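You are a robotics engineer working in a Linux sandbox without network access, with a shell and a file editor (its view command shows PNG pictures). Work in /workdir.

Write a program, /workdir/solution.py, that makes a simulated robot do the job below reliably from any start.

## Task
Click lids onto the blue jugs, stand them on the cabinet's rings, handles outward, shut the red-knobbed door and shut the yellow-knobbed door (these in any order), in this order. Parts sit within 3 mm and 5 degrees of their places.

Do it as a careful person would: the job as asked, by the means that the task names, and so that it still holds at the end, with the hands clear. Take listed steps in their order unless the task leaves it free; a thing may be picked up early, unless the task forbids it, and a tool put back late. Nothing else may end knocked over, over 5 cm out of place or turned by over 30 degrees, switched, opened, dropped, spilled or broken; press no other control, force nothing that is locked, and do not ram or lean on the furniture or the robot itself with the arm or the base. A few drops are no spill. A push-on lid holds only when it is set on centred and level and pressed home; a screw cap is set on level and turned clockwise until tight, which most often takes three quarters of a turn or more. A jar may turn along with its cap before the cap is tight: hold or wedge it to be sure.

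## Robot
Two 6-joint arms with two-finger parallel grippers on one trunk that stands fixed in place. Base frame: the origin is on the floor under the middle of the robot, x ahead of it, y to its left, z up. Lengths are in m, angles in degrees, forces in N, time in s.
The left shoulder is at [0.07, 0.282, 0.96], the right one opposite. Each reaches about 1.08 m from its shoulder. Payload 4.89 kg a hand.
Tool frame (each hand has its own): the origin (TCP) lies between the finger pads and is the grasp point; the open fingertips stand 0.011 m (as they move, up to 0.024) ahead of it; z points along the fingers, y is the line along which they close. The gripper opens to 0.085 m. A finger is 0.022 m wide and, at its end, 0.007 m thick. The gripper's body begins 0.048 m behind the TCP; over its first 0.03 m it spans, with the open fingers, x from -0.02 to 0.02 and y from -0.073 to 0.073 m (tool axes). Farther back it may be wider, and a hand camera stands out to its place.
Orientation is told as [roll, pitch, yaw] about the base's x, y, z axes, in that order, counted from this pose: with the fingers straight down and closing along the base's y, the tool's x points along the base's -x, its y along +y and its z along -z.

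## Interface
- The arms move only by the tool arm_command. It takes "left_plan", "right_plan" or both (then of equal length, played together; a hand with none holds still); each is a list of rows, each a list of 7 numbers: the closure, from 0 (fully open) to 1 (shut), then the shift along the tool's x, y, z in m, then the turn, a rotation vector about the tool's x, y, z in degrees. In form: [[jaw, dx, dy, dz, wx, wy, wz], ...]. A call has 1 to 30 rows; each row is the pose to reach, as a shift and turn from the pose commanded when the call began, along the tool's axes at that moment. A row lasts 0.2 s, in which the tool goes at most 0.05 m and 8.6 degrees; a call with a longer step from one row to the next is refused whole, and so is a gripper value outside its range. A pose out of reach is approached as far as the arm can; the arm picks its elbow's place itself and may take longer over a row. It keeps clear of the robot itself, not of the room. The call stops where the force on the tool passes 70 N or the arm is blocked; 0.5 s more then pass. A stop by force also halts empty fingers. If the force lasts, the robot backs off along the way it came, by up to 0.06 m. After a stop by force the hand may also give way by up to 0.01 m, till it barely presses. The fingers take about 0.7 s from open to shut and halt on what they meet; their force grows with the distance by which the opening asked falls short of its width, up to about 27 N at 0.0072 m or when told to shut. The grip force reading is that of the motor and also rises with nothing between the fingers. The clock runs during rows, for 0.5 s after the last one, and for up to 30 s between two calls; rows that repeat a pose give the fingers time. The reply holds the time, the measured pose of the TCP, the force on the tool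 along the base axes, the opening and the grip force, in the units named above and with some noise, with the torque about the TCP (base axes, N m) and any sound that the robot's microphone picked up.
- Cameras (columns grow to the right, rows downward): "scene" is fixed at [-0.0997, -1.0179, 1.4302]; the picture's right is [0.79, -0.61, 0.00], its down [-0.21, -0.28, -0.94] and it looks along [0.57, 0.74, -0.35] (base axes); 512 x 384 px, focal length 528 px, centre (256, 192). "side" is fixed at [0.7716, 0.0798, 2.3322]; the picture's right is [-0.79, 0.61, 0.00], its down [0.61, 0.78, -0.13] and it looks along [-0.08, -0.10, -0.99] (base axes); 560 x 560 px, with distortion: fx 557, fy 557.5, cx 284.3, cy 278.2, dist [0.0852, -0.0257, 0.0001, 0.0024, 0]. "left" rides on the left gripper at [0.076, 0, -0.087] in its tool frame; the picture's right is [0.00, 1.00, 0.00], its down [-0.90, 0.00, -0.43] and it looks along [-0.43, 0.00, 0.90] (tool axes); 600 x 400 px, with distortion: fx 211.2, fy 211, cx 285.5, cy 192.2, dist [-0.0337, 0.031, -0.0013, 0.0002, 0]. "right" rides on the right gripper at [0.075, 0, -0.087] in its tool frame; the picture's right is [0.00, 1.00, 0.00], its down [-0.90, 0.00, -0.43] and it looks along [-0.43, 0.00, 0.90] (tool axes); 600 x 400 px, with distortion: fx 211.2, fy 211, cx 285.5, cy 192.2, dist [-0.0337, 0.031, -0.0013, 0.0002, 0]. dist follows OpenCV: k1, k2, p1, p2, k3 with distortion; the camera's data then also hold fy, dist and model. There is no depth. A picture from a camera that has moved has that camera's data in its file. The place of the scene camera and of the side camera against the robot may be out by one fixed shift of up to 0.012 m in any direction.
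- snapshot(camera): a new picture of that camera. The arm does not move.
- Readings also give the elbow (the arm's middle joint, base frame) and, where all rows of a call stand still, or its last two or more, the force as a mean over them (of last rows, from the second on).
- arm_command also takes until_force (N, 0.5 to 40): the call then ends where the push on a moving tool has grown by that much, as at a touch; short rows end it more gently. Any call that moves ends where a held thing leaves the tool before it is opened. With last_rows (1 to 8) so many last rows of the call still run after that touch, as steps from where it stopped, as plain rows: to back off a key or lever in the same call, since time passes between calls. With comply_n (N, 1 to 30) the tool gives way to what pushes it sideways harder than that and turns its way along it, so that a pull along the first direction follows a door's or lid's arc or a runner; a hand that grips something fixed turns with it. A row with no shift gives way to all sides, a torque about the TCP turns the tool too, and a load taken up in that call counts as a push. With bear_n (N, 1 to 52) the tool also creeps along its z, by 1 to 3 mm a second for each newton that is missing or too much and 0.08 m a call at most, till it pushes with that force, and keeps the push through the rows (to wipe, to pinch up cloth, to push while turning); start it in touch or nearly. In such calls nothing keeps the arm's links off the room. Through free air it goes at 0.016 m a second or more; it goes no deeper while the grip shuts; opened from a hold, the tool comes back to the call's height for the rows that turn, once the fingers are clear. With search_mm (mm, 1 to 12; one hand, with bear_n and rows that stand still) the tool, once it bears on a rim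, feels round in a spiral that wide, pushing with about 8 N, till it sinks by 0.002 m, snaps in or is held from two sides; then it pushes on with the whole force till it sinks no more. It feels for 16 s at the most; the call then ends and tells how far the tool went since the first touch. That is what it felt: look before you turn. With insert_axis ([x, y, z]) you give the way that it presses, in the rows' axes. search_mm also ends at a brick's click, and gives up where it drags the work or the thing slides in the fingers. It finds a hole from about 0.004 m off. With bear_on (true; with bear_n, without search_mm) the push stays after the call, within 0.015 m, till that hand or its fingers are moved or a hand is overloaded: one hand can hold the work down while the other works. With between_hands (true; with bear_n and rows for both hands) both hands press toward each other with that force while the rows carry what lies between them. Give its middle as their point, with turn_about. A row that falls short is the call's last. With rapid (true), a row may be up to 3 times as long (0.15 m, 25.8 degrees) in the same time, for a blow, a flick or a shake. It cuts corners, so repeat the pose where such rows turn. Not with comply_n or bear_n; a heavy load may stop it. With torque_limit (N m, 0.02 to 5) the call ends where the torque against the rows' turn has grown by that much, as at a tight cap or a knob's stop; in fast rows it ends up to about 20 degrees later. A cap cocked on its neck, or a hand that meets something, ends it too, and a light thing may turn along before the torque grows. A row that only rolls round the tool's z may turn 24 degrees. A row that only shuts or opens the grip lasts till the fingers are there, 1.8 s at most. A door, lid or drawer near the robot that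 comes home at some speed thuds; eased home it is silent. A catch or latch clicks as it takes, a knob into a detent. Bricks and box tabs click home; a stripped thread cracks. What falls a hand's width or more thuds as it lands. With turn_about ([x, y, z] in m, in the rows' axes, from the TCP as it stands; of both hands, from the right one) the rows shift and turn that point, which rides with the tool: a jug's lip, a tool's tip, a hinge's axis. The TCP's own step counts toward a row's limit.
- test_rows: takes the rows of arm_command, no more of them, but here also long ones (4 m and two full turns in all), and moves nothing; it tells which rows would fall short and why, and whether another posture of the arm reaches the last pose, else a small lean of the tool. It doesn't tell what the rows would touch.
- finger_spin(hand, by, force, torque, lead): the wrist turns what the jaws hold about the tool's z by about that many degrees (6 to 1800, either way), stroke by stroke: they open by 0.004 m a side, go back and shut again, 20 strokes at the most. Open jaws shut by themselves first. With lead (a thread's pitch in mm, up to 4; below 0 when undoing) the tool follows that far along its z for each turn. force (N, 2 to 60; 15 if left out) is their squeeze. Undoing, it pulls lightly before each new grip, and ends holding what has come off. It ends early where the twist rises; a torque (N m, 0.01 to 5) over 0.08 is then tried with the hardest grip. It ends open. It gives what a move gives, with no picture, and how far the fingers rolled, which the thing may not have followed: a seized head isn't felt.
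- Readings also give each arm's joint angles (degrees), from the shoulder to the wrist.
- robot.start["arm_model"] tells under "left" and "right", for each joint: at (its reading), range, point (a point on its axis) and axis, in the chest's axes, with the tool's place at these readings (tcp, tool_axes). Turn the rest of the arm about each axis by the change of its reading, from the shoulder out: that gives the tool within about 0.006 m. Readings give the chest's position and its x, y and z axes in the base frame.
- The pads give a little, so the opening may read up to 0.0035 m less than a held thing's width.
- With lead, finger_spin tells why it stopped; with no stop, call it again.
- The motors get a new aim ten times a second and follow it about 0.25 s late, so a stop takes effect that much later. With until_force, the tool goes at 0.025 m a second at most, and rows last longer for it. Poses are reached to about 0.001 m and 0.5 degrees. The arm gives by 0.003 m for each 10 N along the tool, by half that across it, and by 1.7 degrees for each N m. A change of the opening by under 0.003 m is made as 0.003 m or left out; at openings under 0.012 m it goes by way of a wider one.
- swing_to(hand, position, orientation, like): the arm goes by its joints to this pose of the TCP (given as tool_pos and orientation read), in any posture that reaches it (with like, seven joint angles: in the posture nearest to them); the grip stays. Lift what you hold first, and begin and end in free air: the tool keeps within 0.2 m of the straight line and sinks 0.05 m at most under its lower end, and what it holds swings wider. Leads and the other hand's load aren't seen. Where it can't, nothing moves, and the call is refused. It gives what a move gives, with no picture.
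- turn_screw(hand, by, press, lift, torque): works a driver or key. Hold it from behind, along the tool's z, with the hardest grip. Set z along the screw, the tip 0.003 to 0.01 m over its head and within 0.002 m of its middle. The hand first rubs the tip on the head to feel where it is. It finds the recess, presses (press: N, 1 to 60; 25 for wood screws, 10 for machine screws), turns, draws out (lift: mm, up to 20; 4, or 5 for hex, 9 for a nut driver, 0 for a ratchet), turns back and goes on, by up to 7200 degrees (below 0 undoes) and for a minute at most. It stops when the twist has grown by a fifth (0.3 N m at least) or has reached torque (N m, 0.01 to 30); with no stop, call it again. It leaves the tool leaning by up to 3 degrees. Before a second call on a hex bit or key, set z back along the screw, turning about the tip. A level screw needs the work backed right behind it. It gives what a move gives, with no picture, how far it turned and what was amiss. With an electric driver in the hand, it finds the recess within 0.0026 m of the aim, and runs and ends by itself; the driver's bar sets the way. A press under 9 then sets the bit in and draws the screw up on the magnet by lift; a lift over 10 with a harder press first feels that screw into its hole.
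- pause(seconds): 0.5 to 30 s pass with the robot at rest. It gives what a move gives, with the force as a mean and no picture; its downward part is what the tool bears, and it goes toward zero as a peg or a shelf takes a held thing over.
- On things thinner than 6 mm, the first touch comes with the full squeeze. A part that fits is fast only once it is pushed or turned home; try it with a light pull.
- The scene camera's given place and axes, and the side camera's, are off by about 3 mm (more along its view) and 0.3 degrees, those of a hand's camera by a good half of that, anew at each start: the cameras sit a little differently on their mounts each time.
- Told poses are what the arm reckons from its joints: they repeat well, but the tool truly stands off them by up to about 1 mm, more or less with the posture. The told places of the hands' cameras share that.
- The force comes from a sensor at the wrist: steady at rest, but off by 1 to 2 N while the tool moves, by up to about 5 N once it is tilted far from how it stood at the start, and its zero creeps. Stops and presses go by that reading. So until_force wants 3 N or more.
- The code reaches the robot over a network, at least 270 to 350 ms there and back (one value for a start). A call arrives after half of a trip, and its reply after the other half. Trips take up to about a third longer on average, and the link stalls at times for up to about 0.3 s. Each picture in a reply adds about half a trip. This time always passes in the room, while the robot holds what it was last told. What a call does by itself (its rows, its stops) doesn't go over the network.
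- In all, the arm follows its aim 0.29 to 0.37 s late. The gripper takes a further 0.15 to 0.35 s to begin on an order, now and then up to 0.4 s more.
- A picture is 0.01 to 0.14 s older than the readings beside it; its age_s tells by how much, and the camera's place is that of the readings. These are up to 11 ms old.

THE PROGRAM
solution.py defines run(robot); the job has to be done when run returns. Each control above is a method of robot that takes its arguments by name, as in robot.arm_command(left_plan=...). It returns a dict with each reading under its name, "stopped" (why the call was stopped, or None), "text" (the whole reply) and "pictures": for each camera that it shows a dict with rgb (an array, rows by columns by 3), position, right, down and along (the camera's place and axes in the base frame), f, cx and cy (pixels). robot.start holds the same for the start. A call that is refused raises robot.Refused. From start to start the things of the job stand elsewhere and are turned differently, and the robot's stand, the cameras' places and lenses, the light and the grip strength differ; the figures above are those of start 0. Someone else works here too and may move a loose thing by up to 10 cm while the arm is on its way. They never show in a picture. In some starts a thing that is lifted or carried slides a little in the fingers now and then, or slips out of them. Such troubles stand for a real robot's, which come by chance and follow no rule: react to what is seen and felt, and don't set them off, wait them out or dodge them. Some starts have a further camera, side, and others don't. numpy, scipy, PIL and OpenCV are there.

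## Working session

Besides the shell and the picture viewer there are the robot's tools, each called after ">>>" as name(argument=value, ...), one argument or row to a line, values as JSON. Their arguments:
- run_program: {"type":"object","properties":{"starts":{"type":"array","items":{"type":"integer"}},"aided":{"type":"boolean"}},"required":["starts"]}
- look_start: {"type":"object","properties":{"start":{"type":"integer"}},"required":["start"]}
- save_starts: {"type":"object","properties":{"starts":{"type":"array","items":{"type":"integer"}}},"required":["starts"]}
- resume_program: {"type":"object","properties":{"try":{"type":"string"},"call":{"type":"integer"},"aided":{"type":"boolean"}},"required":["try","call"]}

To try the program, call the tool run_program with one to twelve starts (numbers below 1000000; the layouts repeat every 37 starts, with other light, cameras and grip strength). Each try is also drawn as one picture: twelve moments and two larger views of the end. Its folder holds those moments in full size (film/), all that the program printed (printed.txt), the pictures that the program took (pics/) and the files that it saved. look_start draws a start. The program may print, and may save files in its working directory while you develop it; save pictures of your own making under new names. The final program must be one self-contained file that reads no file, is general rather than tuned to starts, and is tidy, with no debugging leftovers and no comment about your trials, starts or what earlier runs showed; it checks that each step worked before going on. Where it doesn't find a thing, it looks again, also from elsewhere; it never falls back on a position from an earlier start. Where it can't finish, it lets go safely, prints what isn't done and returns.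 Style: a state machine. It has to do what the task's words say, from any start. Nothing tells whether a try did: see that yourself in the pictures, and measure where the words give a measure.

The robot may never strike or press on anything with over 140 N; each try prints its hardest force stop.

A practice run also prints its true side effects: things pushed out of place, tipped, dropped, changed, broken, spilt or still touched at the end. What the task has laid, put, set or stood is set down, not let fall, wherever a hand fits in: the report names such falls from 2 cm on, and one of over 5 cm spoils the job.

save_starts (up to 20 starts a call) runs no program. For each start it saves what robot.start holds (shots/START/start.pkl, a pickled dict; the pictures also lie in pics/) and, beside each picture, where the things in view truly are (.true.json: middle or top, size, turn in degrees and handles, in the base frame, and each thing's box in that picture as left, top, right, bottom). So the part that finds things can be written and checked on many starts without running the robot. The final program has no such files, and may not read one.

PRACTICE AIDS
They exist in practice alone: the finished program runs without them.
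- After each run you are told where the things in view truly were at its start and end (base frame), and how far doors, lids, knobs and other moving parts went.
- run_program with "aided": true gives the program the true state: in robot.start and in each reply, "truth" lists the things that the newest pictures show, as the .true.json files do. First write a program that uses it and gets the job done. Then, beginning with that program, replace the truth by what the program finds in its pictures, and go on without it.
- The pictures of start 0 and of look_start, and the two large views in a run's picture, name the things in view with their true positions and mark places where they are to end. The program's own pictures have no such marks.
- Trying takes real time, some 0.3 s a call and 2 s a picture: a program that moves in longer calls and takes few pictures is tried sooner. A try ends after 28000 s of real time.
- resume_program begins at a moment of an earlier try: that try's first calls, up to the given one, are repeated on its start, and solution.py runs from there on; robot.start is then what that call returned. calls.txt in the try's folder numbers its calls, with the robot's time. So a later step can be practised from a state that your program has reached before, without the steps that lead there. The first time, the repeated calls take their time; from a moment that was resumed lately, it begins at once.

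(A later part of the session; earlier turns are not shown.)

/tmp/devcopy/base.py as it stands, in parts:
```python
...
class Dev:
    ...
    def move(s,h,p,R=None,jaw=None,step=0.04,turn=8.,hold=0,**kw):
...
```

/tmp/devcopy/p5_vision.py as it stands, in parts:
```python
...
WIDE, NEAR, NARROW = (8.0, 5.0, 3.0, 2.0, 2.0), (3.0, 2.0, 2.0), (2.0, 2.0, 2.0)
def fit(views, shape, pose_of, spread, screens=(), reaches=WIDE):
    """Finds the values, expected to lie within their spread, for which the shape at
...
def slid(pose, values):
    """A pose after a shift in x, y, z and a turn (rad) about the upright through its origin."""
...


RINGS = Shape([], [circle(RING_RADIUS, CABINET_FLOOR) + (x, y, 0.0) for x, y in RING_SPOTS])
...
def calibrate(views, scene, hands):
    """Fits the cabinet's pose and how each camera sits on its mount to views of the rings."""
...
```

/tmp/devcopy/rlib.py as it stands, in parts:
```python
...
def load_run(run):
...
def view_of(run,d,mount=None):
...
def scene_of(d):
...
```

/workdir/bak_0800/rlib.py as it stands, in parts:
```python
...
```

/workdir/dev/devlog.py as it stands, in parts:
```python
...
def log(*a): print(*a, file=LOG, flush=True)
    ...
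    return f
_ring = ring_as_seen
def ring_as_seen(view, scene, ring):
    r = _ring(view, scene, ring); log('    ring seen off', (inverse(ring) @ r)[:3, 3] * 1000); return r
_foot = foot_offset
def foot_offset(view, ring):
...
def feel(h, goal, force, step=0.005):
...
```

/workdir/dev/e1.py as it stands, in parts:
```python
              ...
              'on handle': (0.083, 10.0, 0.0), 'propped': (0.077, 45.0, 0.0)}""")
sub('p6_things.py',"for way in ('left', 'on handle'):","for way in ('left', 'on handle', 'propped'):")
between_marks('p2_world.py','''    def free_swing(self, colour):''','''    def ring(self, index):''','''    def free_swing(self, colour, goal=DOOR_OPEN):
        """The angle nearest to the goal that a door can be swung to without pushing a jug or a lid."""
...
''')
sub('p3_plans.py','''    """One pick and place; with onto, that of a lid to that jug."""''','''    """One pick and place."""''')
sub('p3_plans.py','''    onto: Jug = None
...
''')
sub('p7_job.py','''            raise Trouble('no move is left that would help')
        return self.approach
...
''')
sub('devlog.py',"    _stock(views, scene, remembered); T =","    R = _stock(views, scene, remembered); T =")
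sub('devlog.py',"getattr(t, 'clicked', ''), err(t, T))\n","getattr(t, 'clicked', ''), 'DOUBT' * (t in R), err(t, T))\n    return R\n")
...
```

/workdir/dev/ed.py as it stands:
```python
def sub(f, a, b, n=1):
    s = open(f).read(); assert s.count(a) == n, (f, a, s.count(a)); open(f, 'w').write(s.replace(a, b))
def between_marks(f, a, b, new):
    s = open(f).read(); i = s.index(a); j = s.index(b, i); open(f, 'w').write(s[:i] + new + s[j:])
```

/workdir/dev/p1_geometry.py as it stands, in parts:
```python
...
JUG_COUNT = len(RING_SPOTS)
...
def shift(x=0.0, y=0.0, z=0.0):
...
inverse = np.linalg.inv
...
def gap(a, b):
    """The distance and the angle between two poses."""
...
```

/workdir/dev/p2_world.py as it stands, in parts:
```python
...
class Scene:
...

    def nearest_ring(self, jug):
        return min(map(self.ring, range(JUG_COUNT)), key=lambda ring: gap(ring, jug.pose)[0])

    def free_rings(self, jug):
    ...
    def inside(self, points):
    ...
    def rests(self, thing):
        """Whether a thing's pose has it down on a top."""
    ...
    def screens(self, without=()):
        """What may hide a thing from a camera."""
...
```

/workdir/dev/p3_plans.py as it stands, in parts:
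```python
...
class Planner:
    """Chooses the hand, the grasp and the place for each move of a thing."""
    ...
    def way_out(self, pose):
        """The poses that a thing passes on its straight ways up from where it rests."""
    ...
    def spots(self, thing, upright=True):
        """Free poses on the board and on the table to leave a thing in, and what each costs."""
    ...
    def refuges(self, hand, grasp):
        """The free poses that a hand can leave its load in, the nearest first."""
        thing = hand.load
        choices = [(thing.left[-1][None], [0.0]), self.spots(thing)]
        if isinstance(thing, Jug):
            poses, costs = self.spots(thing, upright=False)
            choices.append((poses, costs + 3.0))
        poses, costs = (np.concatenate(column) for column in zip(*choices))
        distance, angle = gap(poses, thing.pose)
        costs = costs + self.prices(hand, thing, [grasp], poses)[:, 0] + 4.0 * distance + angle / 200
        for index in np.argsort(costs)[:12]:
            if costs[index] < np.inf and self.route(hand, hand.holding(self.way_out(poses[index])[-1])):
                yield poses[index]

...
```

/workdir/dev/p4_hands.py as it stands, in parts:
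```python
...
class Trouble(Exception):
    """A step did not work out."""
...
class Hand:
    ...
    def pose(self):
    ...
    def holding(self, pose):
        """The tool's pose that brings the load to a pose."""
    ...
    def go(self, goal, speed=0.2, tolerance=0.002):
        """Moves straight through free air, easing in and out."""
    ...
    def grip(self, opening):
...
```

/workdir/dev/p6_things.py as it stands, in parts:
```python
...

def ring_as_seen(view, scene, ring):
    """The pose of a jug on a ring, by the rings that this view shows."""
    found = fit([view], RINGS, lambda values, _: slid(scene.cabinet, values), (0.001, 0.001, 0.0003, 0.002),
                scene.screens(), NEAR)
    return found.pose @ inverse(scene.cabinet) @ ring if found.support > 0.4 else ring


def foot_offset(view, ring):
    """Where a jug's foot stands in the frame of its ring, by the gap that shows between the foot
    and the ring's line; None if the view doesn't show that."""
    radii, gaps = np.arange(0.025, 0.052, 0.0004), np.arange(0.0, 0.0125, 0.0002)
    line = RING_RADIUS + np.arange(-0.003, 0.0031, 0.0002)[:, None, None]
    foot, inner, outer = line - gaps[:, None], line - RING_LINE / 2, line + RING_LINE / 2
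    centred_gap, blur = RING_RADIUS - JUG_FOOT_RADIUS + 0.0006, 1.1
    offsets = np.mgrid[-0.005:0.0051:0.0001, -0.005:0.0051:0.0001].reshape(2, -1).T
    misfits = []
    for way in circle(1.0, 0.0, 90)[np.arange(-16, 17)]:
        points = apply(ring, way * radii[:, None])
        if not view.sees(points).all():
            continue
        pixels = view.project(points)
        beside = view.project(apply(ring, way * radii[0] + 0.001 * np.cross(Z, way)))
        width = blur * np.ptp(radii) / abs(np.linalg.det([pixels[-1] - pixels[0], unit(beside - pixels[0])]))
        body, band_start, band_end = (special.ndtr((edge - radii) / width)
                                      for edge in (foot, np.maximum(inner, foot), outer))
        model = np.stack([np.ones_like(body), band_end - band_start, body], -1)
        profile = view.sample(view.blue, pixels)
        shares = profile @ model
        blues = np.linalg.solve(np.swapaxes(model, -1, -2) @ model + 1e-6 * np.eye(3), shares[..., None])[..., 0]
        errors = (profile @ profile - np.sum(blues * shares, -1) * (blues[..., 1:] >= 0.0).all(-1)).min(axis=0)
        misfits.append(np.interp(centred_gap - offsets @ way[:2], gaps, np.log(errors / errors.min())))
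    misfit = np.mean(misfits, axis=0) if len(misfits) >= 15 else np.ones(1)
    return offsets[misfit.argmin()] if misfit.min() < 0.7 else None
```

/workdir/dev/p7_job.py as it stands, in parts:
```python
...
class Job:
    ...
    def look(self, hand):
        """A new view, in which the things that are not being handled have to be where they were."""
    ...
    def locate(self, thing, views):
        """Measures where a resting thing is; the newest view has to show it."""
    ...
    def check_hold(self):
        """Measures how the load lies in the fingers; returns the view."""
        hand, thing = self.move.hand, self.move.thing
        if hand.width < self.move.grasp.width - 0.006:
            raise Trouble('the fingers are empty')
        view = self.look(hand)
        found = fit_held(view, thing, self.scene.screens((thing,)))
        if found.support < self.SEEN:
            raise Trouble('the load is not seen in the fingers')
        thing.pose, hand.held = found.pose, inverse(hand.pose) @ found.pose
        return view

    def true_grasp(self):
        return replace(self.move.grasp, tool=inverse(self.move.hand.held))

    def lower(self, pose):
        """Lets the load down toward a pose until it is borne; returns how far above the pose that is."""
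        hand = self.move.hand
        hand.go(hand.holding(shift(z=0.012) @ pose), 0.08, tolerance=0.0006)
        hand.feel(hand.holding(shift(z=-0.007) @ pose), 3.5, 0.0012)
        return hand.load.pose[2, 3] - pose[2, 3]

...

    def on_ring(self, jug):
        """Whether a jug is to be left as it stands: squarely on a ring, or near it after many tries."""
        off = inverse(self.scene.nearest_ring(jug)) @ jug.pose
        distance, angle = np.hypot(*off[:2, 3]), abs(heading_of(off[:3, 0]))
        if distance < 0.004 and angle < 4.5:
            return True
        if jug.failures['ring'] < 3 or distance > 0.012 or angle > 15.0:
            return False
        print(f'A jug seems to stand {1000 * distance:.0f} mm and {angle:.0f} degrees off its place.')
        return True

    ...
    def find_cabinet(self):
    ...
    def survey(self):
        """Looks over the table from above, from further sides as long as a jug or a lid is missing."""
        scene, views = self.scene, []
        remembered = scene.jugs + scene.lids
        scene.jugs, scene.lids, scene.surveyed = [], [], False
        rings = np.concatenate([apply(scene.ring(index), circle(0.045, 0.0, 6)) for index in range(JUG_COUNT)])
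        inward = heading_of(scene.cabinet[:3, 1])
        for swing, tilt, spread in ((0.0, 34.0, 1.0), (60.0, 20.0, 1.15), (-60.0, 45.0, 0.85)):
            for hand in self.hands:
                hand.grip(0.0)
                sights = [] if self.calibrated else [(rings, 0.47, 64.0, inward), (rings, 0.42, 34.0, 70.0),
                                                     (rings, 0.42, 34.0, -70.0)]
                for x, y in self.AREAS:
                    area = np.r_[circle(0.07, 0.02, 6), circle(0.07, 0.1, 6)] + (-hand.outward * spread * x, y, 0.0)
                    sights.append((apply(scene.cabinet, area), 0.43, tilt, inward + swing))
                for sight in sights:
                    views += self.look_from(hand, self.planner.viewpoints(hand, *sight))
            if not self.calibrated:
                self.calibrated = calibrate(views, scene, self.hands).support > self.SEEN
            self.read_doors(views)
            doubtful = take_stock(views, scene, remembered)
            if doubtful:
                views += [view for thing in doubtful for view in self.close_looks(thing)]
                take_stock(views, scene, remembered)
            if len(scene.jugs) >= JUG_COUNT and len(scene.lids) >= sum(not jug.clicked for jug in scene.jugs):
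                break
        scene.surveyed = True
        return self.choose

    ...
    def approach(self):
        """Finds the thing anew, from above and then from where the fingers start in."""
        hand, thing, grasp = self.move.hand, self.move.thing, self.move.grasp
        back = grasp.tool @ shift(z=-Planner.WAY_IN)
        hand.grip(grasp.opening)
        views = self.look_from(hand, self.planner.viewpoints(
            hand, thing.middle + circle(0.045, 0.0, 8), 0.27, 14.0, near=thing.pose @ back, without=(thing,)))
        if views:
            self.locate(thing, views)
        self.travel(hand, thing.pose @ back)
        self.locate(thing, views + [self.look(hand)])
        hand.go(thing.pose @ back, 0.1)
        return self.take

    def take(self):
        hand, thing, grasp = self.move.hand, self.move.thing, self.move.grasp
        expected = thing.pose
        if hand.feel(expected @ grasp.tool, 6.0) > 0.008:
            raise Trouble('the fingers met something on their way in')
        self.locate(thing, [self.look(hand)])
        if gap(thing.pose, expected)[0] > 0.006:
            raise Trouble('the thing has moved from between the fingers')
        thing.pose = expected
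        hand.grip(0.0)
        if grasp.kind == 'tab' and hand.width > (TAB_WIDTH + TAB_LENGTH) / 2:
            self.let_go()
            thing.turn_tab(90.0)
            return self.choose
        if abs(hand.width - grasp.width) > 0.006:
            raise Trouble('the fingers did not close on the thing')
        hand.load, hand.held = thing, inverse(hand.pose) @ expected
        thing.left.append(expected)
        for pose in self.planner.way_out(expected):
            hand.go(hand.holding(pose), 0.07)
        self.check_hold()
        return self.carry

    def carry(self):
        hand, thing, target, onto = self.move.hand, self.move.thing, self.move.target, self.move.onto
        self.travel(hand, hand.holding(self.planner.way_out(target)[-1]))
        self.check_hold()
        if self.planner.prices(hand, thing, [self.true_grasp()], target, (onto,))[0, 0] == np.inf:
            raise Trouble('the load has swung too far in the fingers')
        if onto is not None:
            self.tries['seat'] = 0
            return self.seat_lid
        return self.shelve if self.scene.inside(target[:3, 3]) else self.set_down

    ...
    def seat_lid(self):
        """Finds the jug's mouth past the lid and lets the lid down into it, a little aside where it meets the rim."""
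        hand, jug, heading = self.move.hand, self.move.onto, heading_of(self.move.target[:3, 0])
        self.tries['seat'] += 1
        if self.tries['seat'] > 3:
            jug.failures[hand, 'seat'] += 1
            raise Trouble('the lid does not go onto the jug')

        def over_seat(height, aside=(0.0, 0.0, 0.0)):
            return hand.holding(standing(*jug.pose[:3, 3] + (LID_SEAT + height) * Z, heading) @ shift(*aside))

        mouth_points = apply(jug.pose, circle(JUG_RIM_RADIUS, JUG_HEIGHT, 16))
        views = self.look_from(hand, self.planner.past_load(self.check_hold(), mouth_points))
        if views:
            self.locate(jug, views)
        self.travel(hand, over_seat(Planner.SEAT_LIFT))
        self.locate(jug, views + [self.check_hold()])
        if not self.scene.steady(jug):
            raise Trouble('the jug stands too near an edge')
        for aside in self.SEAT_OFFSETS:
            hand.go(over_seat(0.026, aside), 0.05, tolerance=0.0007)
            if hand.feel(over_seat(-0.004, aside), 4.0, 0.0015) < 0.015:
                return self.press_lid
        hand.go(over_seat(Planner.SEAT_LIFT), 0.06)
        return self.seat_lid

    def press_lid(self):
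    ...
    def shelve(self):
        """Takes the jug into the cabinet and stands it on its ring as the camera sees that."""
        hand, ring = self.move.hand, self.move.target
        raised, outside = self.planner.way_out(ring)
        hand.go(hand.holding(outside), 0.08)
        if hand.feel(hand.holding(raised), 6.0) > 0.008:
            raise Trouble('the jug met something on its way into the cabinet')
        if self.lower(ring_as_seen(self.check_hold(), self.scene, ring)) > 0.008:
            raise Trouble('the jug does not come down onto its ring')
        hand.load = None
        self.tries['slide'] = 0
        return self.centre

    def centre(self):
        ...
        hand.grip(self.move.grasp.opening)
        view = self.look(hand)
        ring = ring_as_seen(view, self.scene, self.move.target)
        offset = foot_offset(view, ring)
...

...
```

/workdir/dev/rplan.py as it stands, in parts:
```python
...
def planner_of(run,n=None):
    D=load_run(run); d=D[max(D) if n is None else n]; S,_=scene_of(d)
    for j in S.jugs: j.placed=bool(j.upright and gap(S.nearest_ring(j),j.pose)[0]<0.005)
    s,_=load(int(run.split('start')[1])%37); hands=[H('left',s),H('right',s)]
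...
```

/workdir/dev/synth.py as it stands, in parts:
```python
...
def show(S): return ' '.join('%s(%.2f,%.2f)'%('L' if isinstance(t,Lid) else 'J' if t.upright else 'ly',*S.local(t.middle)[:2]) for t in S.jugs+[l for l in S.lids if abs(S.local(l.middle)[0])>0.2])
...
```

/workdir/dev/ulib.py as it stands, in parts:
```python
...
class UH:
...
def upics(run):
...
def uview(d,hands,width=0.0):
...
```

View /workdir/dev/t.png

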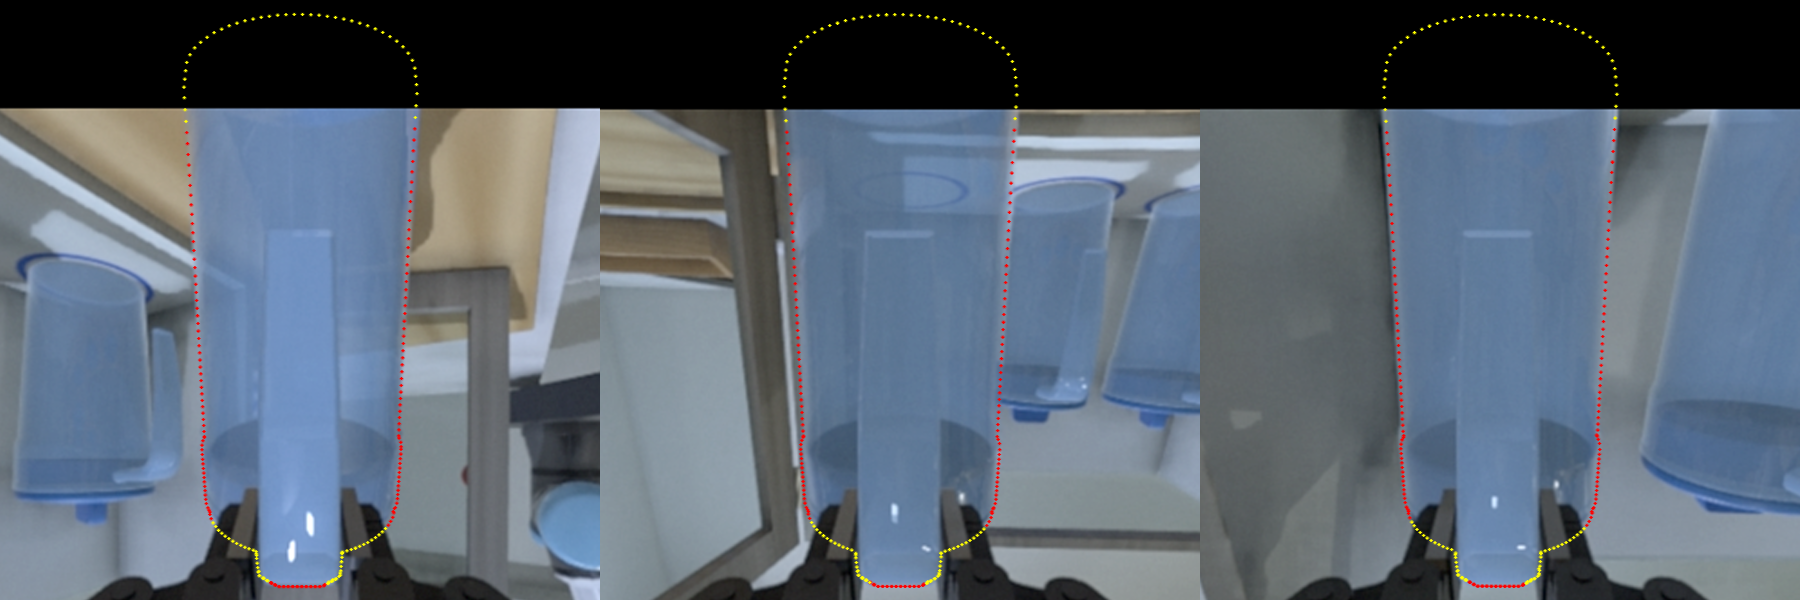

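```bash
cd /workdir/dev; grep -n -B6 -A14 "foot #.* \[-3.7" /workdir/runs/025_start239/log.txt | cut -c1-170; python3 - <<'E'
import glob,re,numpy as np
E=[];N=0
for f in sorted(glob.glob('/workdir/runs/0[12]*/log.txt')):
    if int(f.split('/')[3][:3])<17: continue
    L=open(f).read().splitlines()
    for k,l in enumerate(L):
        m=re.match(r'\s+foot #(\d+) (None|\[.*?\]) true \[(.*?)\]',l)
        if m:
            if m.group(2)=='None': N+=1; print('None',f.split('/')[3],l); continue
            e=np.fromstring(m.group(2)[1:-1],sep=' ')-np.fromstring(m.group(3),sep=' '); E.append(e)
            if np.linalg.norm(e)>2: print(f.split('/')[3],l,L[k-1])
print(len(E),N,np.mean(E,0),np.std(E,0))
E
```

```text
198-    ring seen off [-1.6  0.6  0.2]
199-      #346 r stop='touch' F=[-0.9  1.7 -0.1] w=0.0231 [] 
200-    feel left 7.0
201-    lowered to 0.3
202- centre #346 t=869 real=1787 
203-    ring seen off [-1.9  0.8  0.3]
204:    foot #348 [-3.7  0.4] true [-0.  -0.5]
205- centre #350 t=876 real=1794 
206-    ring seen off [-1.6  0.8  0.3]
207-    foot #352 [-0.1 -0.1] true [ 3.3 -1.2]
208-    locate #354 Jug n1 sup 0.81/0.82 cnt 156 moved [1. 2. 0.] 0.0deg err [ 3.6  3.8 -1. ] [ 3.2  3.5 -0.5] dyaw -0 tilt 0/0
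209-    off ring [-1.7  0.7  0.3] -0.0deg True
210- choose #354 t=880 real=1800 
211-APPROACH #354 t=880 real=1837 right Jug body 42>44 (0.40,-0.09)>(0.46,-0.06) lie c7.2
212-    locate #360 Jug n1 sup 0.87/0.87 cnt 159 moved [ 2.  -0.7 -1.1] 0.5deg err [ 3.  -1.  -1.1] [ 2.8 -1.2 -1.7] dyaw 0 tilt 93/92
213-    locate #362 Jug n2 sup 0.80/0.74 cnt 108 moved [-0.8  0.1  1.7] 0.4deg err [ 2.1 -0.9  0.1] [ 1.7 -0.9 -0.7] dyaw -1 tilt 93/93
214- take #363 t=910 real=1858 
215-    locate #365 Jug n1 sup 0.81/0.79 cnt 51 moved [-0.2  0.5 -0. ] 0.8deg err [ 2.2  0.3 -0.2] [ 1.2  0.5 -1.4] dyaw -0 tilt 93/93
216-    held #368 Jug sup 0.85 cnt 45 w 0.0773 Fz -2.1 moved [-0.   0.7  0.3] 0.5deg err [ 1.3 -0.7  0.8] [1.7 0.5 0.1] dyaw 0 tilt 93/93
217- carry #368 t=919 real=1867 
218-    held #370 Jug sup 0.72 cnt 45 w 0.0773 Fz -1.9 moved [-0.   0.1 -0.2] 0.1deg err [ 0.9 -1.1  0.1] [ 1.6 -0.7 -0.3] dyaw -0 tilt 86/86
017_start16     foot #286 [-2.5  1. ] true [0.2 0.6]     ring seen off [-1.1  0.8  0.3]
017_start3     foot #212 [-4.1 -0.3] true [-1.7  0.8]     ring seen off [-1.7 -0.3  0.6]
017_start3     foot #216 [-0.5 -0.2] true [1.8 0.3]     ring seen off [-1.6 -0.4  0.7]
017_start3     foot #268 [-3.5 -0.1] true [-0.7 -0.3]     ring seen off [-1.9  0.9  0.4]
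017_start3     foot #272 [0.2 0.2] true [ 2.6 -0.1]     ring seen off [-2.3  0.8  0.5]
017_start3     foot #324 [-1.7  0.8] true [0.4 1.5]     ring seen off [-1.8 -1.   0.3]
017_start32     foot #299 [-2.7  0.3] true [-0.1 -0.9]     ring seen off [-2.8  1.1  0.5]
018_start82     foot #245 [-4.3 -0.3] true [-1.8  0.4]     ring seen off [-2.5 -2.1  0.6]
018_start82     foot #249 [ 0.7 -0.9] true [2.7 0.5]     ring seen off [-2.6 -2.2  0.7]
018_start84     foot #186 [-3.1  0.1] true [ 0.3 -0.1]     ring seen off [-2.1 -0.1  0.4]
018_start84     foot #190 [-0.2  0.2] true [3.1 0.2]     ring seen off [-2.  -0.4  0.1]
018_start84     foot #242 [-3.7  0. ] true [-0.5 -0.5]     ring seen off [-2.1  0.3  0.4]
018_start84     foot #246 [0.1 0.6] true [3.3 0. ]     ring seen off [-2.3  0.5  0.5]
018_start85     foot #244 [5.1 1. ] true [7.6 1.2]     ring seen off [-1.  -0.7  0.4]
018_start85     foot #248 [-0.3 -1.6] true [ 2.  -0.4]     ring seen off [-1.1 -0.5  0.1]
018_start85     foot #252 [0.2 0.5] true [2.4 1.7]     ring seen off [-0.8 -0.5  0.2]
018_start85     foot #305 [-2.9  0.5] true [0.3 1.8]     ring seen off [-1.6  0.2  0.1]
018_start85     foot #309 [-0.2  0.3] true [2.4 1.1]     ring seen off [-1.6  0.2  0.2]
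018_start86     foot #182 [-0.3  0.1] true [1.7 1.2]     ring seen off [-0.4 -0.9  0.3]
018_start86     foot #211 [-3.2  0.1] true [-1.8  1.6]     ring seen off [-0.4 -1.3  0.2]
018_start86     foot #266 [-3.4  0.8] true [-1.2  0.8]     ring seen off [-0.3  0.3  0.1]
018_start89     foot #305 [-2.6  0.7] true [-0.5  1.2]     ring seen off [-1.2  0.6  0.2]
019_start124     foot #222 [-2.4  0.7] true [-0.2  0.7]     ring seen off [-1.3 -0.1  0.6]
019_start124     foot #226 [-0.1  0.5] true [2.1 1.7]     ring seen off [-1.4 -0.4  0.7]
019_start124     foot #316 [-3.5  0.3] true [-0.6 -0.4]     ring seen off [-1.6  1.1  0.4]
019_start124     foot #320 [0.4 1.2] true [3.2 0.3]     ring seen off [-1.9  1.1  0.4]
019_start129     foot #296 [-3.2 -1.2] true [ 0.9 -0.8]     ring seen off [-1.5  0.5  0.6]
019_start129     foot #300 [ 0.3 -0.8] true [3.3 0.1]     ring seen off [-1.7  0.3  0.6]
019_start129     foot #353 [-2.6  0.4] true [1.1 0.5]     ring seen off [-1.9  1.4  0.4]
019_start129     foot #357 [-0.6  0.4] true [3.3 0. ]     ring seen off [-2.   1.2  0.4]
019_start130     foot #256 [-3.1  0.5] true [-1.  1.]     ring seen off [-1.9 -0.1  0.6]
019_start130     foot #310 [-2.6  0.5] true [-0.   0.1]     ring seen off [-2.3  1.   0.4]
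019_start130     foot #314 [-0.5 -0.5] true [ 2.1 -0.8]     ring seen off [-2.3  1.1  0.5]
019_start131     foot #250 [-3.2 -0.1] true [-0.7 -0.2]     ring seen off [-0.9  0.2  0.5]
019_start131     foot #254 [ 0.2 -0.1] true [2.2 0. ]     ring seen off [-1.   0.   0.4]
019_start131     foot #308 [-3.1  0.8] true [-0.2  0.1]     ring seen off [-1.4  0.8  0.3]
019_start131     foot #312 [0.5 0. ] true [ 3.4 -0.8]     ring seen off [-1.5  0.9  0.3]
019_start131     foot #386 [-2.8 -0.1] true [-0.2  0. ]     ring seen off [-1.4 -0.8  0.3]
019_start132     foot #234 [-3.2  0.7] true [-0.1  0.6]     ring seen off [-1.9 -0.2  0.6]
019_start132     foot #238 [0.1 0.3] true [2.5 0.5]     ring seen off [-1.7 -0.1  0.7]
019_start132     foot #330 [-2.1 -0.1] true [0.1 0.9]     ring seen off [-2.2 -1.3  0.5]
019_start132     foot #334 [-0.7 -0.1] true [1.4 0.9]     ring seen off [-2.1 -1.4  0.5]
019_start133     foot #219 [-1.4  0.7] true [1.3 0.5]     ring seen off [-1.9 -1.   0.6]
019_start133     foot #223 [ 0.5 -0.2] true [ 3.  -0.2]     ring seen off [-1.4 -1.   0.6]
019_start133     foot #274 [-3.4  0.5] true [-0.5 -1. ]     ring seen off [-2.1  0.6  0.4]
019_start133     foot #278 [-0.4  0.4] true [ 2.6 -1. ]     ring seen off [-2.3  0.6  0.4]
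019_start134     foot #388 [-2.3  0.2] true [ 0.1 -0.7]     ring seen off [-2.6  1.3  0.4]
019_start136     foot #181 [-2.8 -0.5] true [0.7 1.2]     ring seen off [-1.7 -0.9  0.6]
019_start136     foot #185 [-0.3  0.1] true [2.8 1.9]     ring seen off [-1.7 -0.8  0.7]
019_start136     foot #278 [-4.   1.1] true [-0.5  2.3]     ring seen off [-1.9  0.2  0.3]
019_start136     foot #282 [0.2 0.4] true [3.2 1.8]     ring seen off [-2.1 -0.   0.3]
019_start138     foot #248 [-0.4 -0.1] true [1.  1.8]     ring seen off [ 0.  -0.3  0.3]
019_start138     foot #299 [-2.3  0. ] true [-0.5  1.6]     ring seen off [ 0.2  0.7 -0. ]
019_start138     foot #357 [-1.4 -0.1] true [0.  1.7]     ring seen off [-0.5 -1.   0.2]
019_start138     foot #361 [-0.6  0.1] true [1.2 1.6]     ring seen off [-0.3 -0.9  0.2]
019_start139     foot #258 [-1.7  0. ] true [0.8 0.4]     ring seen off [-0.7 -0.8  0.5]
019_start139     foot #371 [-3.3  1. ] true [-0.5 -0.6]     ring seen off [-0.7  0.9  0.2]
019_start139     foot #375 [-0.1  0.5] true [ 1.7 -1. ]     ring seen off [-0.8  0.7  0.3]
022_start187     foot #286 [-1.5  0.8] true [0.9 0.6]     ring seen off [-0.1  0.   0.1]
022_start187     foot #290 [-0.4  0. ] true [1.9 0. ]     ring seen off [-0.3 -0.1  0.1]
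022_start196     foot #214 [-2.4 -0.5] true [-1.1  1.4]     ring seen off [ 0.2 -1.2  0.1]
022_start201     foot #318 [-3.7 -0.3] true [ 0.6 -0.6]     ring seen off [-2.8  0.5  0.3]
022_start201     foot #322 [ 0.3 -0.5] true [ 3.4 -0.5]     ring seen off [-2.6  0.5  0.3]
022_start208     foot #234 [-2.1  0.7] true [-0.   1.2]     ring seen off [-0.4  0.   0.3]
022_start208     foot #325 [-4.3  0.6] true [-0.5  0.5]     ring seen off [-1.8  1.2  0.4]
022_start208     foot #329 [0.6 0.7] true [3.9 0.5]     ring seen off [-2.2  1.2  0.5]
022_start213     foot #301 [-3.4  0.5] true [-0.9  0.2]     ring seen off [-0.1  1.   0.1]
022_start216     foot #206 [-1.8 -0.7] true [0.1 1.7]     ring seen off [-0.4 -0.3  0.2]
022_start216     foot #210 [ 0.6 -0.2] true [1.6 1.8]     ring seen off [-0.5 -0.3  0.4]
022_start216     foot #259 [-3.   1.2] true [-1.1  3.1]     ring seen off [-0.5  0.6  0.1]
022_start216     foot #263 [ 0.4 -0.3] true [1.9 1.6]     ring seen off [-0.6  0.6  0.1]
022_start216     foot #311 [-0.9  0.6] true [0.3 2.8]     ring seen off [-0.9 -0.7  0.2]
022_start221     foot #186 [-3.2 -0.6] true [-0.2  1.3]     ring seen off [-1.4 -0.7  0.6]
022_start221     foot #190 [-0.5  0. ] true [2.  2.1]     ring seen off [-1.5 -0.7  0.7]
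022_start221     foot #243 [-3.5  0.9] true [0.3 1.6]     ring seen off [-2.1  1.2  0.4]
022_start221     foot #247 [ 0.  -0.2] true [2.9 0.3]     ring seen off [-1.9  1.1  0.4]
022_start221     foot #298 [-2.4 -0.9] true [0.3 1.2]     ring seen off [-1.8 -1.3  0.4]
022_start221     foot #302 [-0.2  0.2] true [2.  2.7]     ring seen off [-2.  -1.4  0.4]
025_start223     foot #260 [-2.1  0.5] true [1.3 1.2]     ring seen off [-1.8 -0.3  0.6]
025_start223     foot #264 [ 0.2 -0.2] true [ 2.4 -0.2]     ring seen off [-1.5 -0.3  0.4]
025_start223     foot #318 [-2.6  0.2] true [-0.   1.4]     ring seen off [-1.8 -1.3  0.3]
025_start223     foot #371 [-3.3 -0.2] true [-0.2  0. ]     ring seen off [-1.7  0.2  0.2]
025_start223     foot #375 [-0.1  0.4] true [2.  0.6]     ring seen off [-1.8  0.4  0.3]
025_start225     foot #300 [-3.2 -0.3] true [-0.3  0.1]     ring seen off [-0.9 -0.4  0.6]
025_start225     foot #304 [-0.6  0.4] true [2.5 2. ]     ring seen off [-0.9 -0.8  0.6]
025_start225     foot #401 [-1.9 -0.1] true [ 1.2 -0. ]     ring seen off [-1.5 -0.3  0.2]
025_start225     foot #405 [-0.2  0.3] true [ 2.8 -0.3]     ring seen off [-1.6 -0.   0.2]
025_start225     foot #452 [-4.1 -0.1] true [ 0.2 -0.6]     ring seen off [-1.5  1.1  0.3]
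025_start225     foot #456 [-0.2  0.9] true [3.8 0.1]     ring seen off [-1.5  1.1  0.3]
025_start225     foot #492 [-1.7  0.1] true [1.3 1.6]     ring seen off [-1.  -0.5  0.4]
025_start225     foot #496 [-0.5  0. ] true [3.  0.2]     ring seen off [-1.3 -0.5  0.4]
025_start228     foot #190 [-2.5 -0.7] true [ 0.8 -0.8]     ring seen off [-1.8  0.2  0.5]
025_start228     foot #194 [-0.4 -0.3] true [ 2.5 -0.2]     ring seen off [-1.3  0.2  0.3]
025_start228     foot #309 [-3.8 -0.3] true [-0.8  0.1]     ring seen off [-2.1 -0.8  0.4]
025_start228     foot #313 [0.9 0.2] true [3.2 0. ]     ring seen off [-1.9 -0.8  0.3]
025_start228     foot #368 [-2.2  0.7] true [0.7 0.8]     ring seen off [-1.8  0.7  0.2]
025_start228     foot #372 [ 0.6 -0.7] true [ 3.6 -0.5]     ring seen off [-1.9  0.6  0.3]
025_start230     foot #465 [-1.6 -0.2] true [ 0.6 -0.9]     ring seen off [-1.6  1.3  0.3]
025_start230     foot #469 [-0.2  0.1] true [ 1.9 -0.8]     ring seen off [-1.5  1.1  0.3]
025_start233     foot #258 [-2.4 -0.6] true [1.  0.4]     ring seen off [-2.   0.1  0.5]
025_start233     foot #262 [-0.6  0. ] true [2.9 0.4]     ring seen off [-2.5  0.   0.7]
025_start233     foot #314 [-2.8  1.2] true [1.1 0.9]     ring seen off [-3.1  1.   0.6]
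025_start233     foot #318 [ 0.4 -0.3] true [ 3.7 -0.6]     ring seen off [-2.9  1.1  0.6]
025_start233     foot #371 [-2.2  0. ] true [1.5 1.2]     ring seen off [-3.  -0.8  0.5]
025_start233     foot #375 [ 1.2 -0.7] true [3.5 0.5]     ring seen off [-2.9 -0.8  0.4]
025_start233     foot #379 [-0.4  0.9] true [2.7 1.1]     ring seen off [-2.7 -0.7  0.4]
025_start238     foot #207 [-2.4 -0.3] true [0.1 0.8]     ring seen off [-0.7 -0.6  0.5]
025_start238     foot #211 [0.1 0.6] true [2.3 2.2]     ring seen off [-0.9 -1.   0.6]
025_start238     foot #425 [-0.5 -0.1] true [1.7 1.2]     ring seen off [-1.3 -1.5  0.3]
025_start239     foot #248 [-3.9 -0.1] true [-0.4  0.1]     ring seen off [-1.5 -0.7  0.7]
025_start239     foot #252 [-0.9 -0.7] true [2.3 0.1]     ring seen off [-1.4 -0.7  0.7]
025_start239     foot #348 [-3.7  0.4] true [-0.  -0.5]     ring seen off [-1.9  0.8  0.3]
025_start239     foot #352 [-0.1 -0.1] true [ 3.3 -1.2]     ring seen off [-1.6  0.8  0.3]
025_start252     foot #297 [-2.6  0. ] true [-0.6 -0.3]     ring seen off [0.2 0.2 0. ]
025_start252     foot #301 [-0.3  0.2] true [1.9 0.3]     ring seen off [-0.3  0.3  0.1]
025_start254     foot #279 [-0.3 -1.2] true [ 1.7 -1.1]     ring seen off [-0.3 -0.1  0.3]
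025_start257     foot #202 [-3.3  0.1] true [-1.3  0.8]     ring seen off [-0.6 -0.8  0.5]
025_start257     foot #206 [ 1.  -0.5] true [3.1 1.2]     ring seen off [-0.7 -1.2  0.6]
025_start257     foot #361 [-2.7  1.5] true [-0.5  1.1]     ring seen off [-0.8  0.4  0.2]
025_start257     foot #365 [ 0.2 -0.3] true [ 2.3 -0.5]     ring seen off [-0.7  0.6  0.2]
025_start257     foot #402 [-2.  -0.5] true [0.5 0.9]     ring seen off [-0.9 -0.9  0.3]
025_start257     foot #406 [-0.6  0.1] true [1.9 0.9]     ring seen off [-0.9 -0.8  0.3]
260 0 [-1.80961538 -0.345     ] [1.02860242 0.79305519]
```

```bash
cd /workdir/dev; python3 summ.py 017 018 019 022 025 2>/dev/null | grep final | python3 -c "
import sys,re,numpy as np
E=np.array([[*map(float,a.split()),float(b)] for l in sys.stdin for a,b in re.findall(r'\[(.*?)\] (-?\d+)deg',l)])
print(len(E),'mean',E.mean(0).round(2),'sd',E.std(0).round(2),'largest',np.sort(np.hypot(E[:,0],E[:,1]))[-6:].round(1), abs(E[:,2]).max())"
python3 - <<'E'
import glob,re,numpy as np
A=[]
for f in sorted(glob.glob('/workdir/runs/0[12]*/log.txt')):
    if int(f.split('/')[3][:3])<17: continue
    L=open(f).read().splitlines(); first=False
    for l in L:
        if l.startswith(' shelve'): first=True
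        m=re.match(r'\s+foot #(\d+) \[(.*?)\]',l)
        if m and first: A.append(np.fromstring(m.group(2),sep=' ')); first=False
print('first reading',len(A),np.mean(A,0),np.std(A,0))
E
```

```text
111 mean [ 0.16  0.19 -0.4 ] sd [0.66 0.67 0.82] largest [1.7 1.7 1.8 1.9 2.  2.2] 2.0
first reading 137 [-2.17080292  0.18832117] [1.39849557 0.64253895]
```

```bash
cd /workdir/dev; cat > e2.py <<'E'
from ed import *
# --- cabinet tracking
sub('p2_world.py','''    def nearest_ring(self, jug):
        return min(map(self.ring, range(JUG_COUNT)), key=lambda ring: gap(ring, jug.pose)[0])
''','''    def nearest_ring(self, pose):
        return min(map(self.ring, range(JUG_COUNT)), key=lambda ring: gap(ring, pose)[0])
''')
between_marks('p6_things.py','def ring_as_seen(','def foot_offset(','''def cabinet_as_seen(views, scene, leeway):
    """The cabinet's pose by the rings that the views show. Farther off than the leeway, the cabinet
    has been shifted, and the scene follows it."""
    close, far = (fit(views, RINGS, lambda values, _: slid(scene.cabinet, values),
                      (spread, spread, 0.0003, 2.0 * spread), scene.screens(), reaches)
                  for spread, reaches in ((0.001, NEAR), (0.008, WIDE)))
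    found = far if far.support > close.support + 0.05 else close
    if found.support < 0.4 or found.count < 60:
        return scene.cabinet
    if gap(found.pose, scene.cabinet)[0] > leeway:
        step = slid(scene.cabinet, found.values * [1, 1, 0, 1]) @ inverse(scene.cabinet)
        scene.cabinet = step @ scene.cabinet
        for jug in scene.jugs:
            jug.pose = step @ jug.pose if jug.placed else jug.pose
    return found.pose


''')
sub('p7_job.py','''        off = inverse(self.scene.nearest_ring(jug)) @ jug.pose
''','''        off = inverse(self.scene.nearest_ring(jug.pose)) @ jug.pose
''')
sub('p7_job.py','''    def on_ring(self, jug):
''','''    def ring_as_seen(self, view):
        """The pose of the jug on the ring that it is bound for, by the rings that a view shows."""
        return Scene(cabinet_as_seen([view], self.scene, 0.004)).nearest_ring(self.move.target)

    def on_ring(self, jug):
''')
sub('p7_job.py','''                self.calibrated = calibrate(views, scene, self.hands).support > self.SEEN
''','''                self.calibrated = calibrate(views, scene, self.hands).support > self.SEEN
            cabinet_as_seen(views, scene, 0.002)
''')
sub('p7_job.py','''        hand, ring = self.move.hand, self.move.target
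        raised, outside = self.planner.way_out(ring)
''','''        hand = self.move.hand
        raised, outside = self.planner.way_out(self.move.target)
''')
sub('p7_job.py','self.lower(ring_as_seen(self.check_hold(), self.scene, ring))','self.lower(self.ring_as_seen(self.check_hold()))')
sub('p7_job.py','ring = ring_as_seen(view, self.scene, self.move.target)','ring = self.ring_as_seen(view)')
# --- slides and swings
sub('p7_job.py','''        hand, thing = self.move.hand, self.move.thing
        if hand.width < self.move.grasp.width - 0.006:
            raise Trouble('the fingers are empty')
''','''        hand, thing, grasp = self.move.hand, self.move.thing, self.move.grasp
        if hand.width < grasp.width - 0.006:
            raise Trouble('the fingers are empty')
''')
sub('p7_job.py','''        thing.pose, hand.held = found.pose, inverse(hand.pose) @ found.pose
        return view
''','''        thing.pose, hand.held = found.pose, inverse(hand.pose) @ found.pose
        distance, angle = gap(grasp.tool, inverse(hand.held))
        has_to_fit = self.move.onto is not None or self.scene.inside(self.move.target[:3, 3])
        if has_to_fit and max(distance / 0.009, angle / 10.0) > 1.0 + 0.5 * thing.failures[hand, grasp.kind]:
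            raise Trouble(f'the {thing.name} has shifted in the fingers and needs a new grip')
        return view
''')
# --- seating
sub('p7_job.py','''            self.tries['seat'] = 0
            return self.seat_lid
''','''            return self.seat_lid
''')
sub('p7_job.py','''        self.tries['seat'] += 1
        if self.tries['seat'] > 3:
            jug.failures[hand, 'seat'] += 1
            raise Trouble('the lid does not go onto the jug')
''','''        jug.failures[hand, 'seat'] += 1
''')
sub('p7_job.py','''        hand.go(over_seat(Planner.SEAT_LIFT), 0.06)
        return self.seat_lid
''','''        hand.go(over_seat(Planner.SEAT_LIFT), 0.06)
        raise Trouble('the lid does not go into the jug\\'s mouth')
''')
sub('p7_job.py','''                return self.seat_lid
            hand.feel(seated''','''                raise Trouble('the lid has not clicked on')
            hand.feel(seated''')
sub('p7_job.py',"""'the lid does not go into the jug\\'s mouth'""",'''"the lid does not go into the jug's mouth"''')
# --- askew lids
sub('p7_job.py','''        if hand.feel(expected @ grasp.tool, 6.0) > 0.008:
            raise Trouble('the fingers met something on their way in')
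        self.locate(thing, [self.look(hand)])
        if gap(thing.pose, expected)[0] > 0.006:
            raise Trouble('the thing has moved from between the fingers')
        thing.pose = expected
        hand.grip(0.0)
''','''        short = hand.feel(expected @ grasp.tool, 6.0)
        askew = short > 0.008
        if askew and (isinstance(thing, Jug) or short > 0.025):
            raise Trouble('the fingers met something on their way in')
        if askew:
            expected = hand.pose @ inverse(grasp.tool)
        else:
            self.locate(thing, [self.look(hand)])
            if gap(thing.pose, expected)[0] > 0.006:
                raise Trouble('the thing has moved from between the fingers')
        thing.pose = expected
        hand.grip(0.0)
''')
sub('p7_job.py','''            hand.go(hand.holding(pose), 0.07)
        self.check_hold()
''','''            hand.go(hand.holding(pose), 0.07)
        if askew:
            raise Trouble('the lid lay askew and needs a new grip')
        self.check_hold()
''')
sub('p3_plans.py','''        choices = [(thing.left[-1][None], [0.0]), self.spots(thing)]
''','''        choices = [self.spots(thing)]
        if self.scene.rests(replace(thing, pose=thing.left[-1])):
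            choices.append((thing.left[-1][None], [0.0]))
''')
# --- dev logging
sub('devlog.py','''_ring = ring_as_seen
def ring_as_seen(view, scene, ring):
    r = _ring(view, scene, ring); log('    ring seen off', (inverse(ring) @ r)[:3, 3] * 1000); return r
''','''_ring = cabinet_as_seen
def cabinet_as_seen(views, scene, leeway):
    c = scene.cabinet; r = _ring(views, scene, leeway); log('    cabinet seen off', (inverse(c) @ r)[:3, 3] * 1000, 'SHIFTED' * (c is not scene.cabinet)); return r
''')
sub('devlog.py','nearest_ring(jug)','nearest_ring(jug.pose)')
sub('rplan.py','nearest_ring(j)','nearest_ring(j.pose)')
E
python3 e2.py; cat > q29.py <<'E'
from rlib import *
out=[];n=0
for run in sorted(glob.glob('/workdir/runs/022*')+glob.glob('/workdir/runs/025*')):
    run=run.split('/')[-1]; D=load_run(run); sv=[]
    for d in D.values():
        if d['state']=='survey': sv.append(d); continue
        if len(sv)>=8 and sv[0]['n']>50:
            S=Scene(sv[0]['cabinet'].copy(),dict(sv[0]['doors'])); V=[view_of(run,x) for x in sv[:8]]; c=S.cabinet; r=cabinet_as_seen(V,S,0.002)
            print(run,'survey',sv[0]['n'],(inverse(c)@r)[:3,3]*1000,'SHIFT'*(c is not S.cabinet))
        sv=[]
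        if d['state'] in('shelve','centre') and d['n']%3==0:
            v=view_of(run,d); S,_=scene_of(d); c=S.cabinet; r=cabinet_as_seen([v],S,0.004); e=(inverse(c)@r)[:3,3]*1000; n+=1
            if np.linalg.norm(e)>3 or not e.any(): print(run,d['n'],d['state'],e,'SHIFT'*(c is not S.cabinet))
            S.cabinet=c@shift(0.002,-0.007); c2=S.cabinet; r2=cabinet_as_seen([v],S,0.004); out.append(gap(r2,r)[0]*1000)
print(n,np.percentile(out,[50,90,97,100]))
E
OMP_NUM_THREADS=1 python3 q29.py | cut -c1-90 | awk '/survey/{printf "%s | ",$0; next}{print}' | sed 's/02[25]_start//g; s/survey//g; s/  */ /g'
```

```text
185 53 [ 0.17 -0.02 0.05] | 187 53 [ 0.41 -0.07 0.17] | 213 90 [ 0.04 -0.12 0.08] | 221 243 centre [0. 0. 0.] 
222 65 [-0.33 -0.34 0.01] | 223 191 [ 0.1 -0.17 0. ] | 223 312 shelve [0. 0. 0.] 
223 318 centre [0. 0. 0.] 
223 375 centre [0. 0. 0.] 
225 152 [-0.31 -0.05 0.19] | 225 329 [ 0.08 0.09 -0.06] | 228 241 [-0.03 0.25 -0.03] | 230 228 [-0.16 -0.21 0.23] | 230 264 [-0.1 -0.3 0.34] | 230 339 [-0.09 -0.3 0.15] | 233 134 [ 0.33 0.15 -0.03] | 233 264 centre [0.24 3.05 0.38] 
238 239 [-0.1 0.2 0.11] | 238 312 centre [0. 0. 0.] 
238 325 [-0.08 0.1 0.16] | 238 417 shelve [0. 0. 0.] 
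239 111 [ 0.22 -0.02 0.14] | 239 278 [0.17 0.11 0.15] | 239 342 shelve [0. 0. 0.] 
239 348 centre [0. 0. 0.] 
239 389 [-0.01 0.37 0.01] | 239 419 [-0.29 0.2 -0. ] | 239 449 [0.05 0.28 0.15] | 248 244 [0.02 0.09 0.02] | 248 292 [ 0.17 -0.16 0.14] | 252 95 [ 0.52 -0.16 0.11] | 252 309 [-0.03 0.11 0.18] | 254 126 [ 0.28 -0.08 0.11] | 257 232 [ 0.09 0.07 -0.02] | 257 312 centre [0. 0. 0.] 
257 408 centre [0. 0. 0.] 
90 [0.8 7.28 7.28 8.39]
```

```bash
cd /workdir/dev; cat > q29.py <<'E'
from rlib import *
R=[]
for run in sorted(glob.glob('/workdir/runs/022*')+glob.glob('/workdir/runs/025*')):
    run=run.split('/')[-1]; D=load_run(run)
    for d in D.values():
        if d['state'] in('shelve','centre') and d['n']%2==0:
            v=view_of(run,d); S,_=scene_of(d); c=S.cabinet; row=[]
            for cab in (c,c@shift(0.002,-0.007),c@shift(-0.005,0.005)):
                S.cabinet=cab
                F=[fit([v],RINGS,lambda x,_:slid(S.cabinet,x),(s,s,0.0003,2*s),S.screens(),r) for s,r in ((0.001,NEAR),(0.008,WIDE))]
                if cab is c: ref=F[0].pose
                row+=[F[0].support,F[1].support,F[1].count,gap(F[1].pose@shift(0,0.095),ref@shift(0,0.095))[0]*1000]
            R.append(row)
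R=np.array(R); print(len(R)); print(np.percentile(R,[0,3,10,50,90,97,100],axis=0))
print('gain',np.percentile(R[:,[1,5,9]]-R[:,[0,4,8]],[0,3,10,50,90,97,100],axis=0))
print(R[(R[:,7]>2)|(R[:,11]>2)|(R[:,3]>2)])
E
OMP_NUM_THREADS=1 python3 q29.py
```

```text
140
[[  0.4    0.53  24.     0.02   0.02   0.5   24.     0.02   0.     0.49  24.     0.03]
 [  0.66   0.66  26.17   0.06   0.04   0.67  26.17   0.06   0.01   0.7   26.17   0.06]
 [  0.74   0.77  33.     0.11   0.08   0.75  33.     0.13   0.12   0.78  32.9    0.11]
 [  0.83   0.85  69.     0.36   0.14   0.85  71.     0.39   0.39   0.85  69.     0.37]
 [  0.94   0.95 107.2    0.97   0.7    0.95 107.2    1.1    0.84   0.95 109.     1.14]
 [  0.95   0.97 117.     1.4    0.77   0.97 116.83   1.36   0.9    0.97 115.83   1.4 ]
 [  0.96   0.99 121.     4.12   0.88   0.99 118.     3.96   0.93   0.99 117.     4.29]]
gain [[-0.1   0.05  0.01]
 [-0.02  0.1   0.03]
 [-0.01  0.22  0.05]
 [ 0.    0.69  0.38]
 [ 0.1   0.84  0.75]
 [ 0.18  0.86  0.89]
 [ 0.23  0.89  0.97]]
[[ 0.41  0.54 47.    2.66  0.04  0.5  52.    3.79  0.42  0.49 52.    3.93]
 [ 0.4   0.53 51.    4.12  0.08  0.54 52.    3.96  0.47  0.52 52.    4.29]]
```

```bash
cd /workdir/dev; cat > e3.py <<'E'
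from ed import *
between_marks('p6_things.py','    close, far = (fit(views, RINGS','        return scene.cabinet\n','''    found = fit(views, RINGS, lambda values, _: slid(scene.cabinet, values), (0.005, 0.005, 0.0003, 0.005),
                scene.screens())
    if found.support < 0.6 or found.count < 20:
''')
E
python3 e3.py; cat > q29.py <<'E'
from rlib import *
R=[]
for run in sorted(glob.glob('/workdir/runs/022*')+glob.glob('/workdir/runs/025*')):
    run=run.split('/')[-1]; D=load_run(run)
    for d in D.values():
        if d['state'] in('shelve','centre') and d['n']%2==0:
            v=view_of(run,d); S,_=scene_of(d); c=S.cabinet; r=cabinet_as_seen([v],S,0.004); e=(inverse(c)@r)[:3,3]*1000
            if np.linalg.norm(e)>3.3 or not e.any(): print(run,d['n'],d['state'],e,'SHIFT'*(c is not S.cabinet))
            S.cabinet=c@shift(0.002,-0.007); R.append(gap(cabinet_as_seen([v],S,0.004),r)[0]*1000)
print(np.percentile(R,[50,90,97,100]))
from ulib import upics,uview,UH
D={d['k']:d for d in upics('026_start309')}; H={s:UH(s) for s in ('left','right')}
L=list(D.values()); V=[uview(d,H) for d in L[:2]]; S=Scene(find_cabinet(V)); S.doors=dict(red=112,yellow=112)
calibrate([uview(d,H) for d in L[2:16]],S,list(H.values())); c=S.cabinet
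for ks in ((433,436,445,447,449),(548,550,552,554,559,561,563,565),(629,631,633,635,639,641,643,645),(850,852,854,857,861,863,865,868)):
    S.cabinet=c; V=[uview(D[k],H) for k in ks]; f=fit(V, RINGS, lambda values, _: slid(c, values), (0.005, 0.005, 0.0003, 0.005),S.screens()); print(ks[0],f.support,f.count,(inverse(c)@f.pose)[:3,3]*1000)
E
OMP_NUM_THREADS=1 python3 q29.py
```

```text
022_start201 314 shelve [0.72 3.94 0.01] SHIFT
022_start201 318 centre [ 0.91  3.6  -0.01] 
022_start201 322 centre [ 0.74  3.49 -0.  ] 
022_start201 324 centre [ 0.77  4.   -0.  ] SHIFT
022_start221 298 centre [-1.96  2.74  0.06] 
022_start221 302 centre [-2.1   3.07  0.05] 
025_start233 264 centre [0.21 3.47 0.22] 
025_start233 310 shelve [0.85 3.96 0.16] SHIFT
025_start233 314 centre [1.44 4.14 0.13] SHIFT
025_start233 318 centre [1.61 3.98 0.14] SHIFT
025_start233 320 centre [1.37 3.85 0.1 ] SHIFT
025_start257 308 centre [0. 0. 0.] 
025_start257 312 centre [0. 0. 0.] 
025_start257 314 centre [0. 0. 0.] 
[0.1  0.31 0.63 9.  ]
433 0.6669853184055371 529 [ 0.1 -0.3  0.1]
548 0.4914104871962836 548 [0.6 5.5 0.2]
629 0.4055921776492699 543 [0.2 7.5 0.1]
850 0.3937020962455796 541 [-0.5 10.3  0. ]
```

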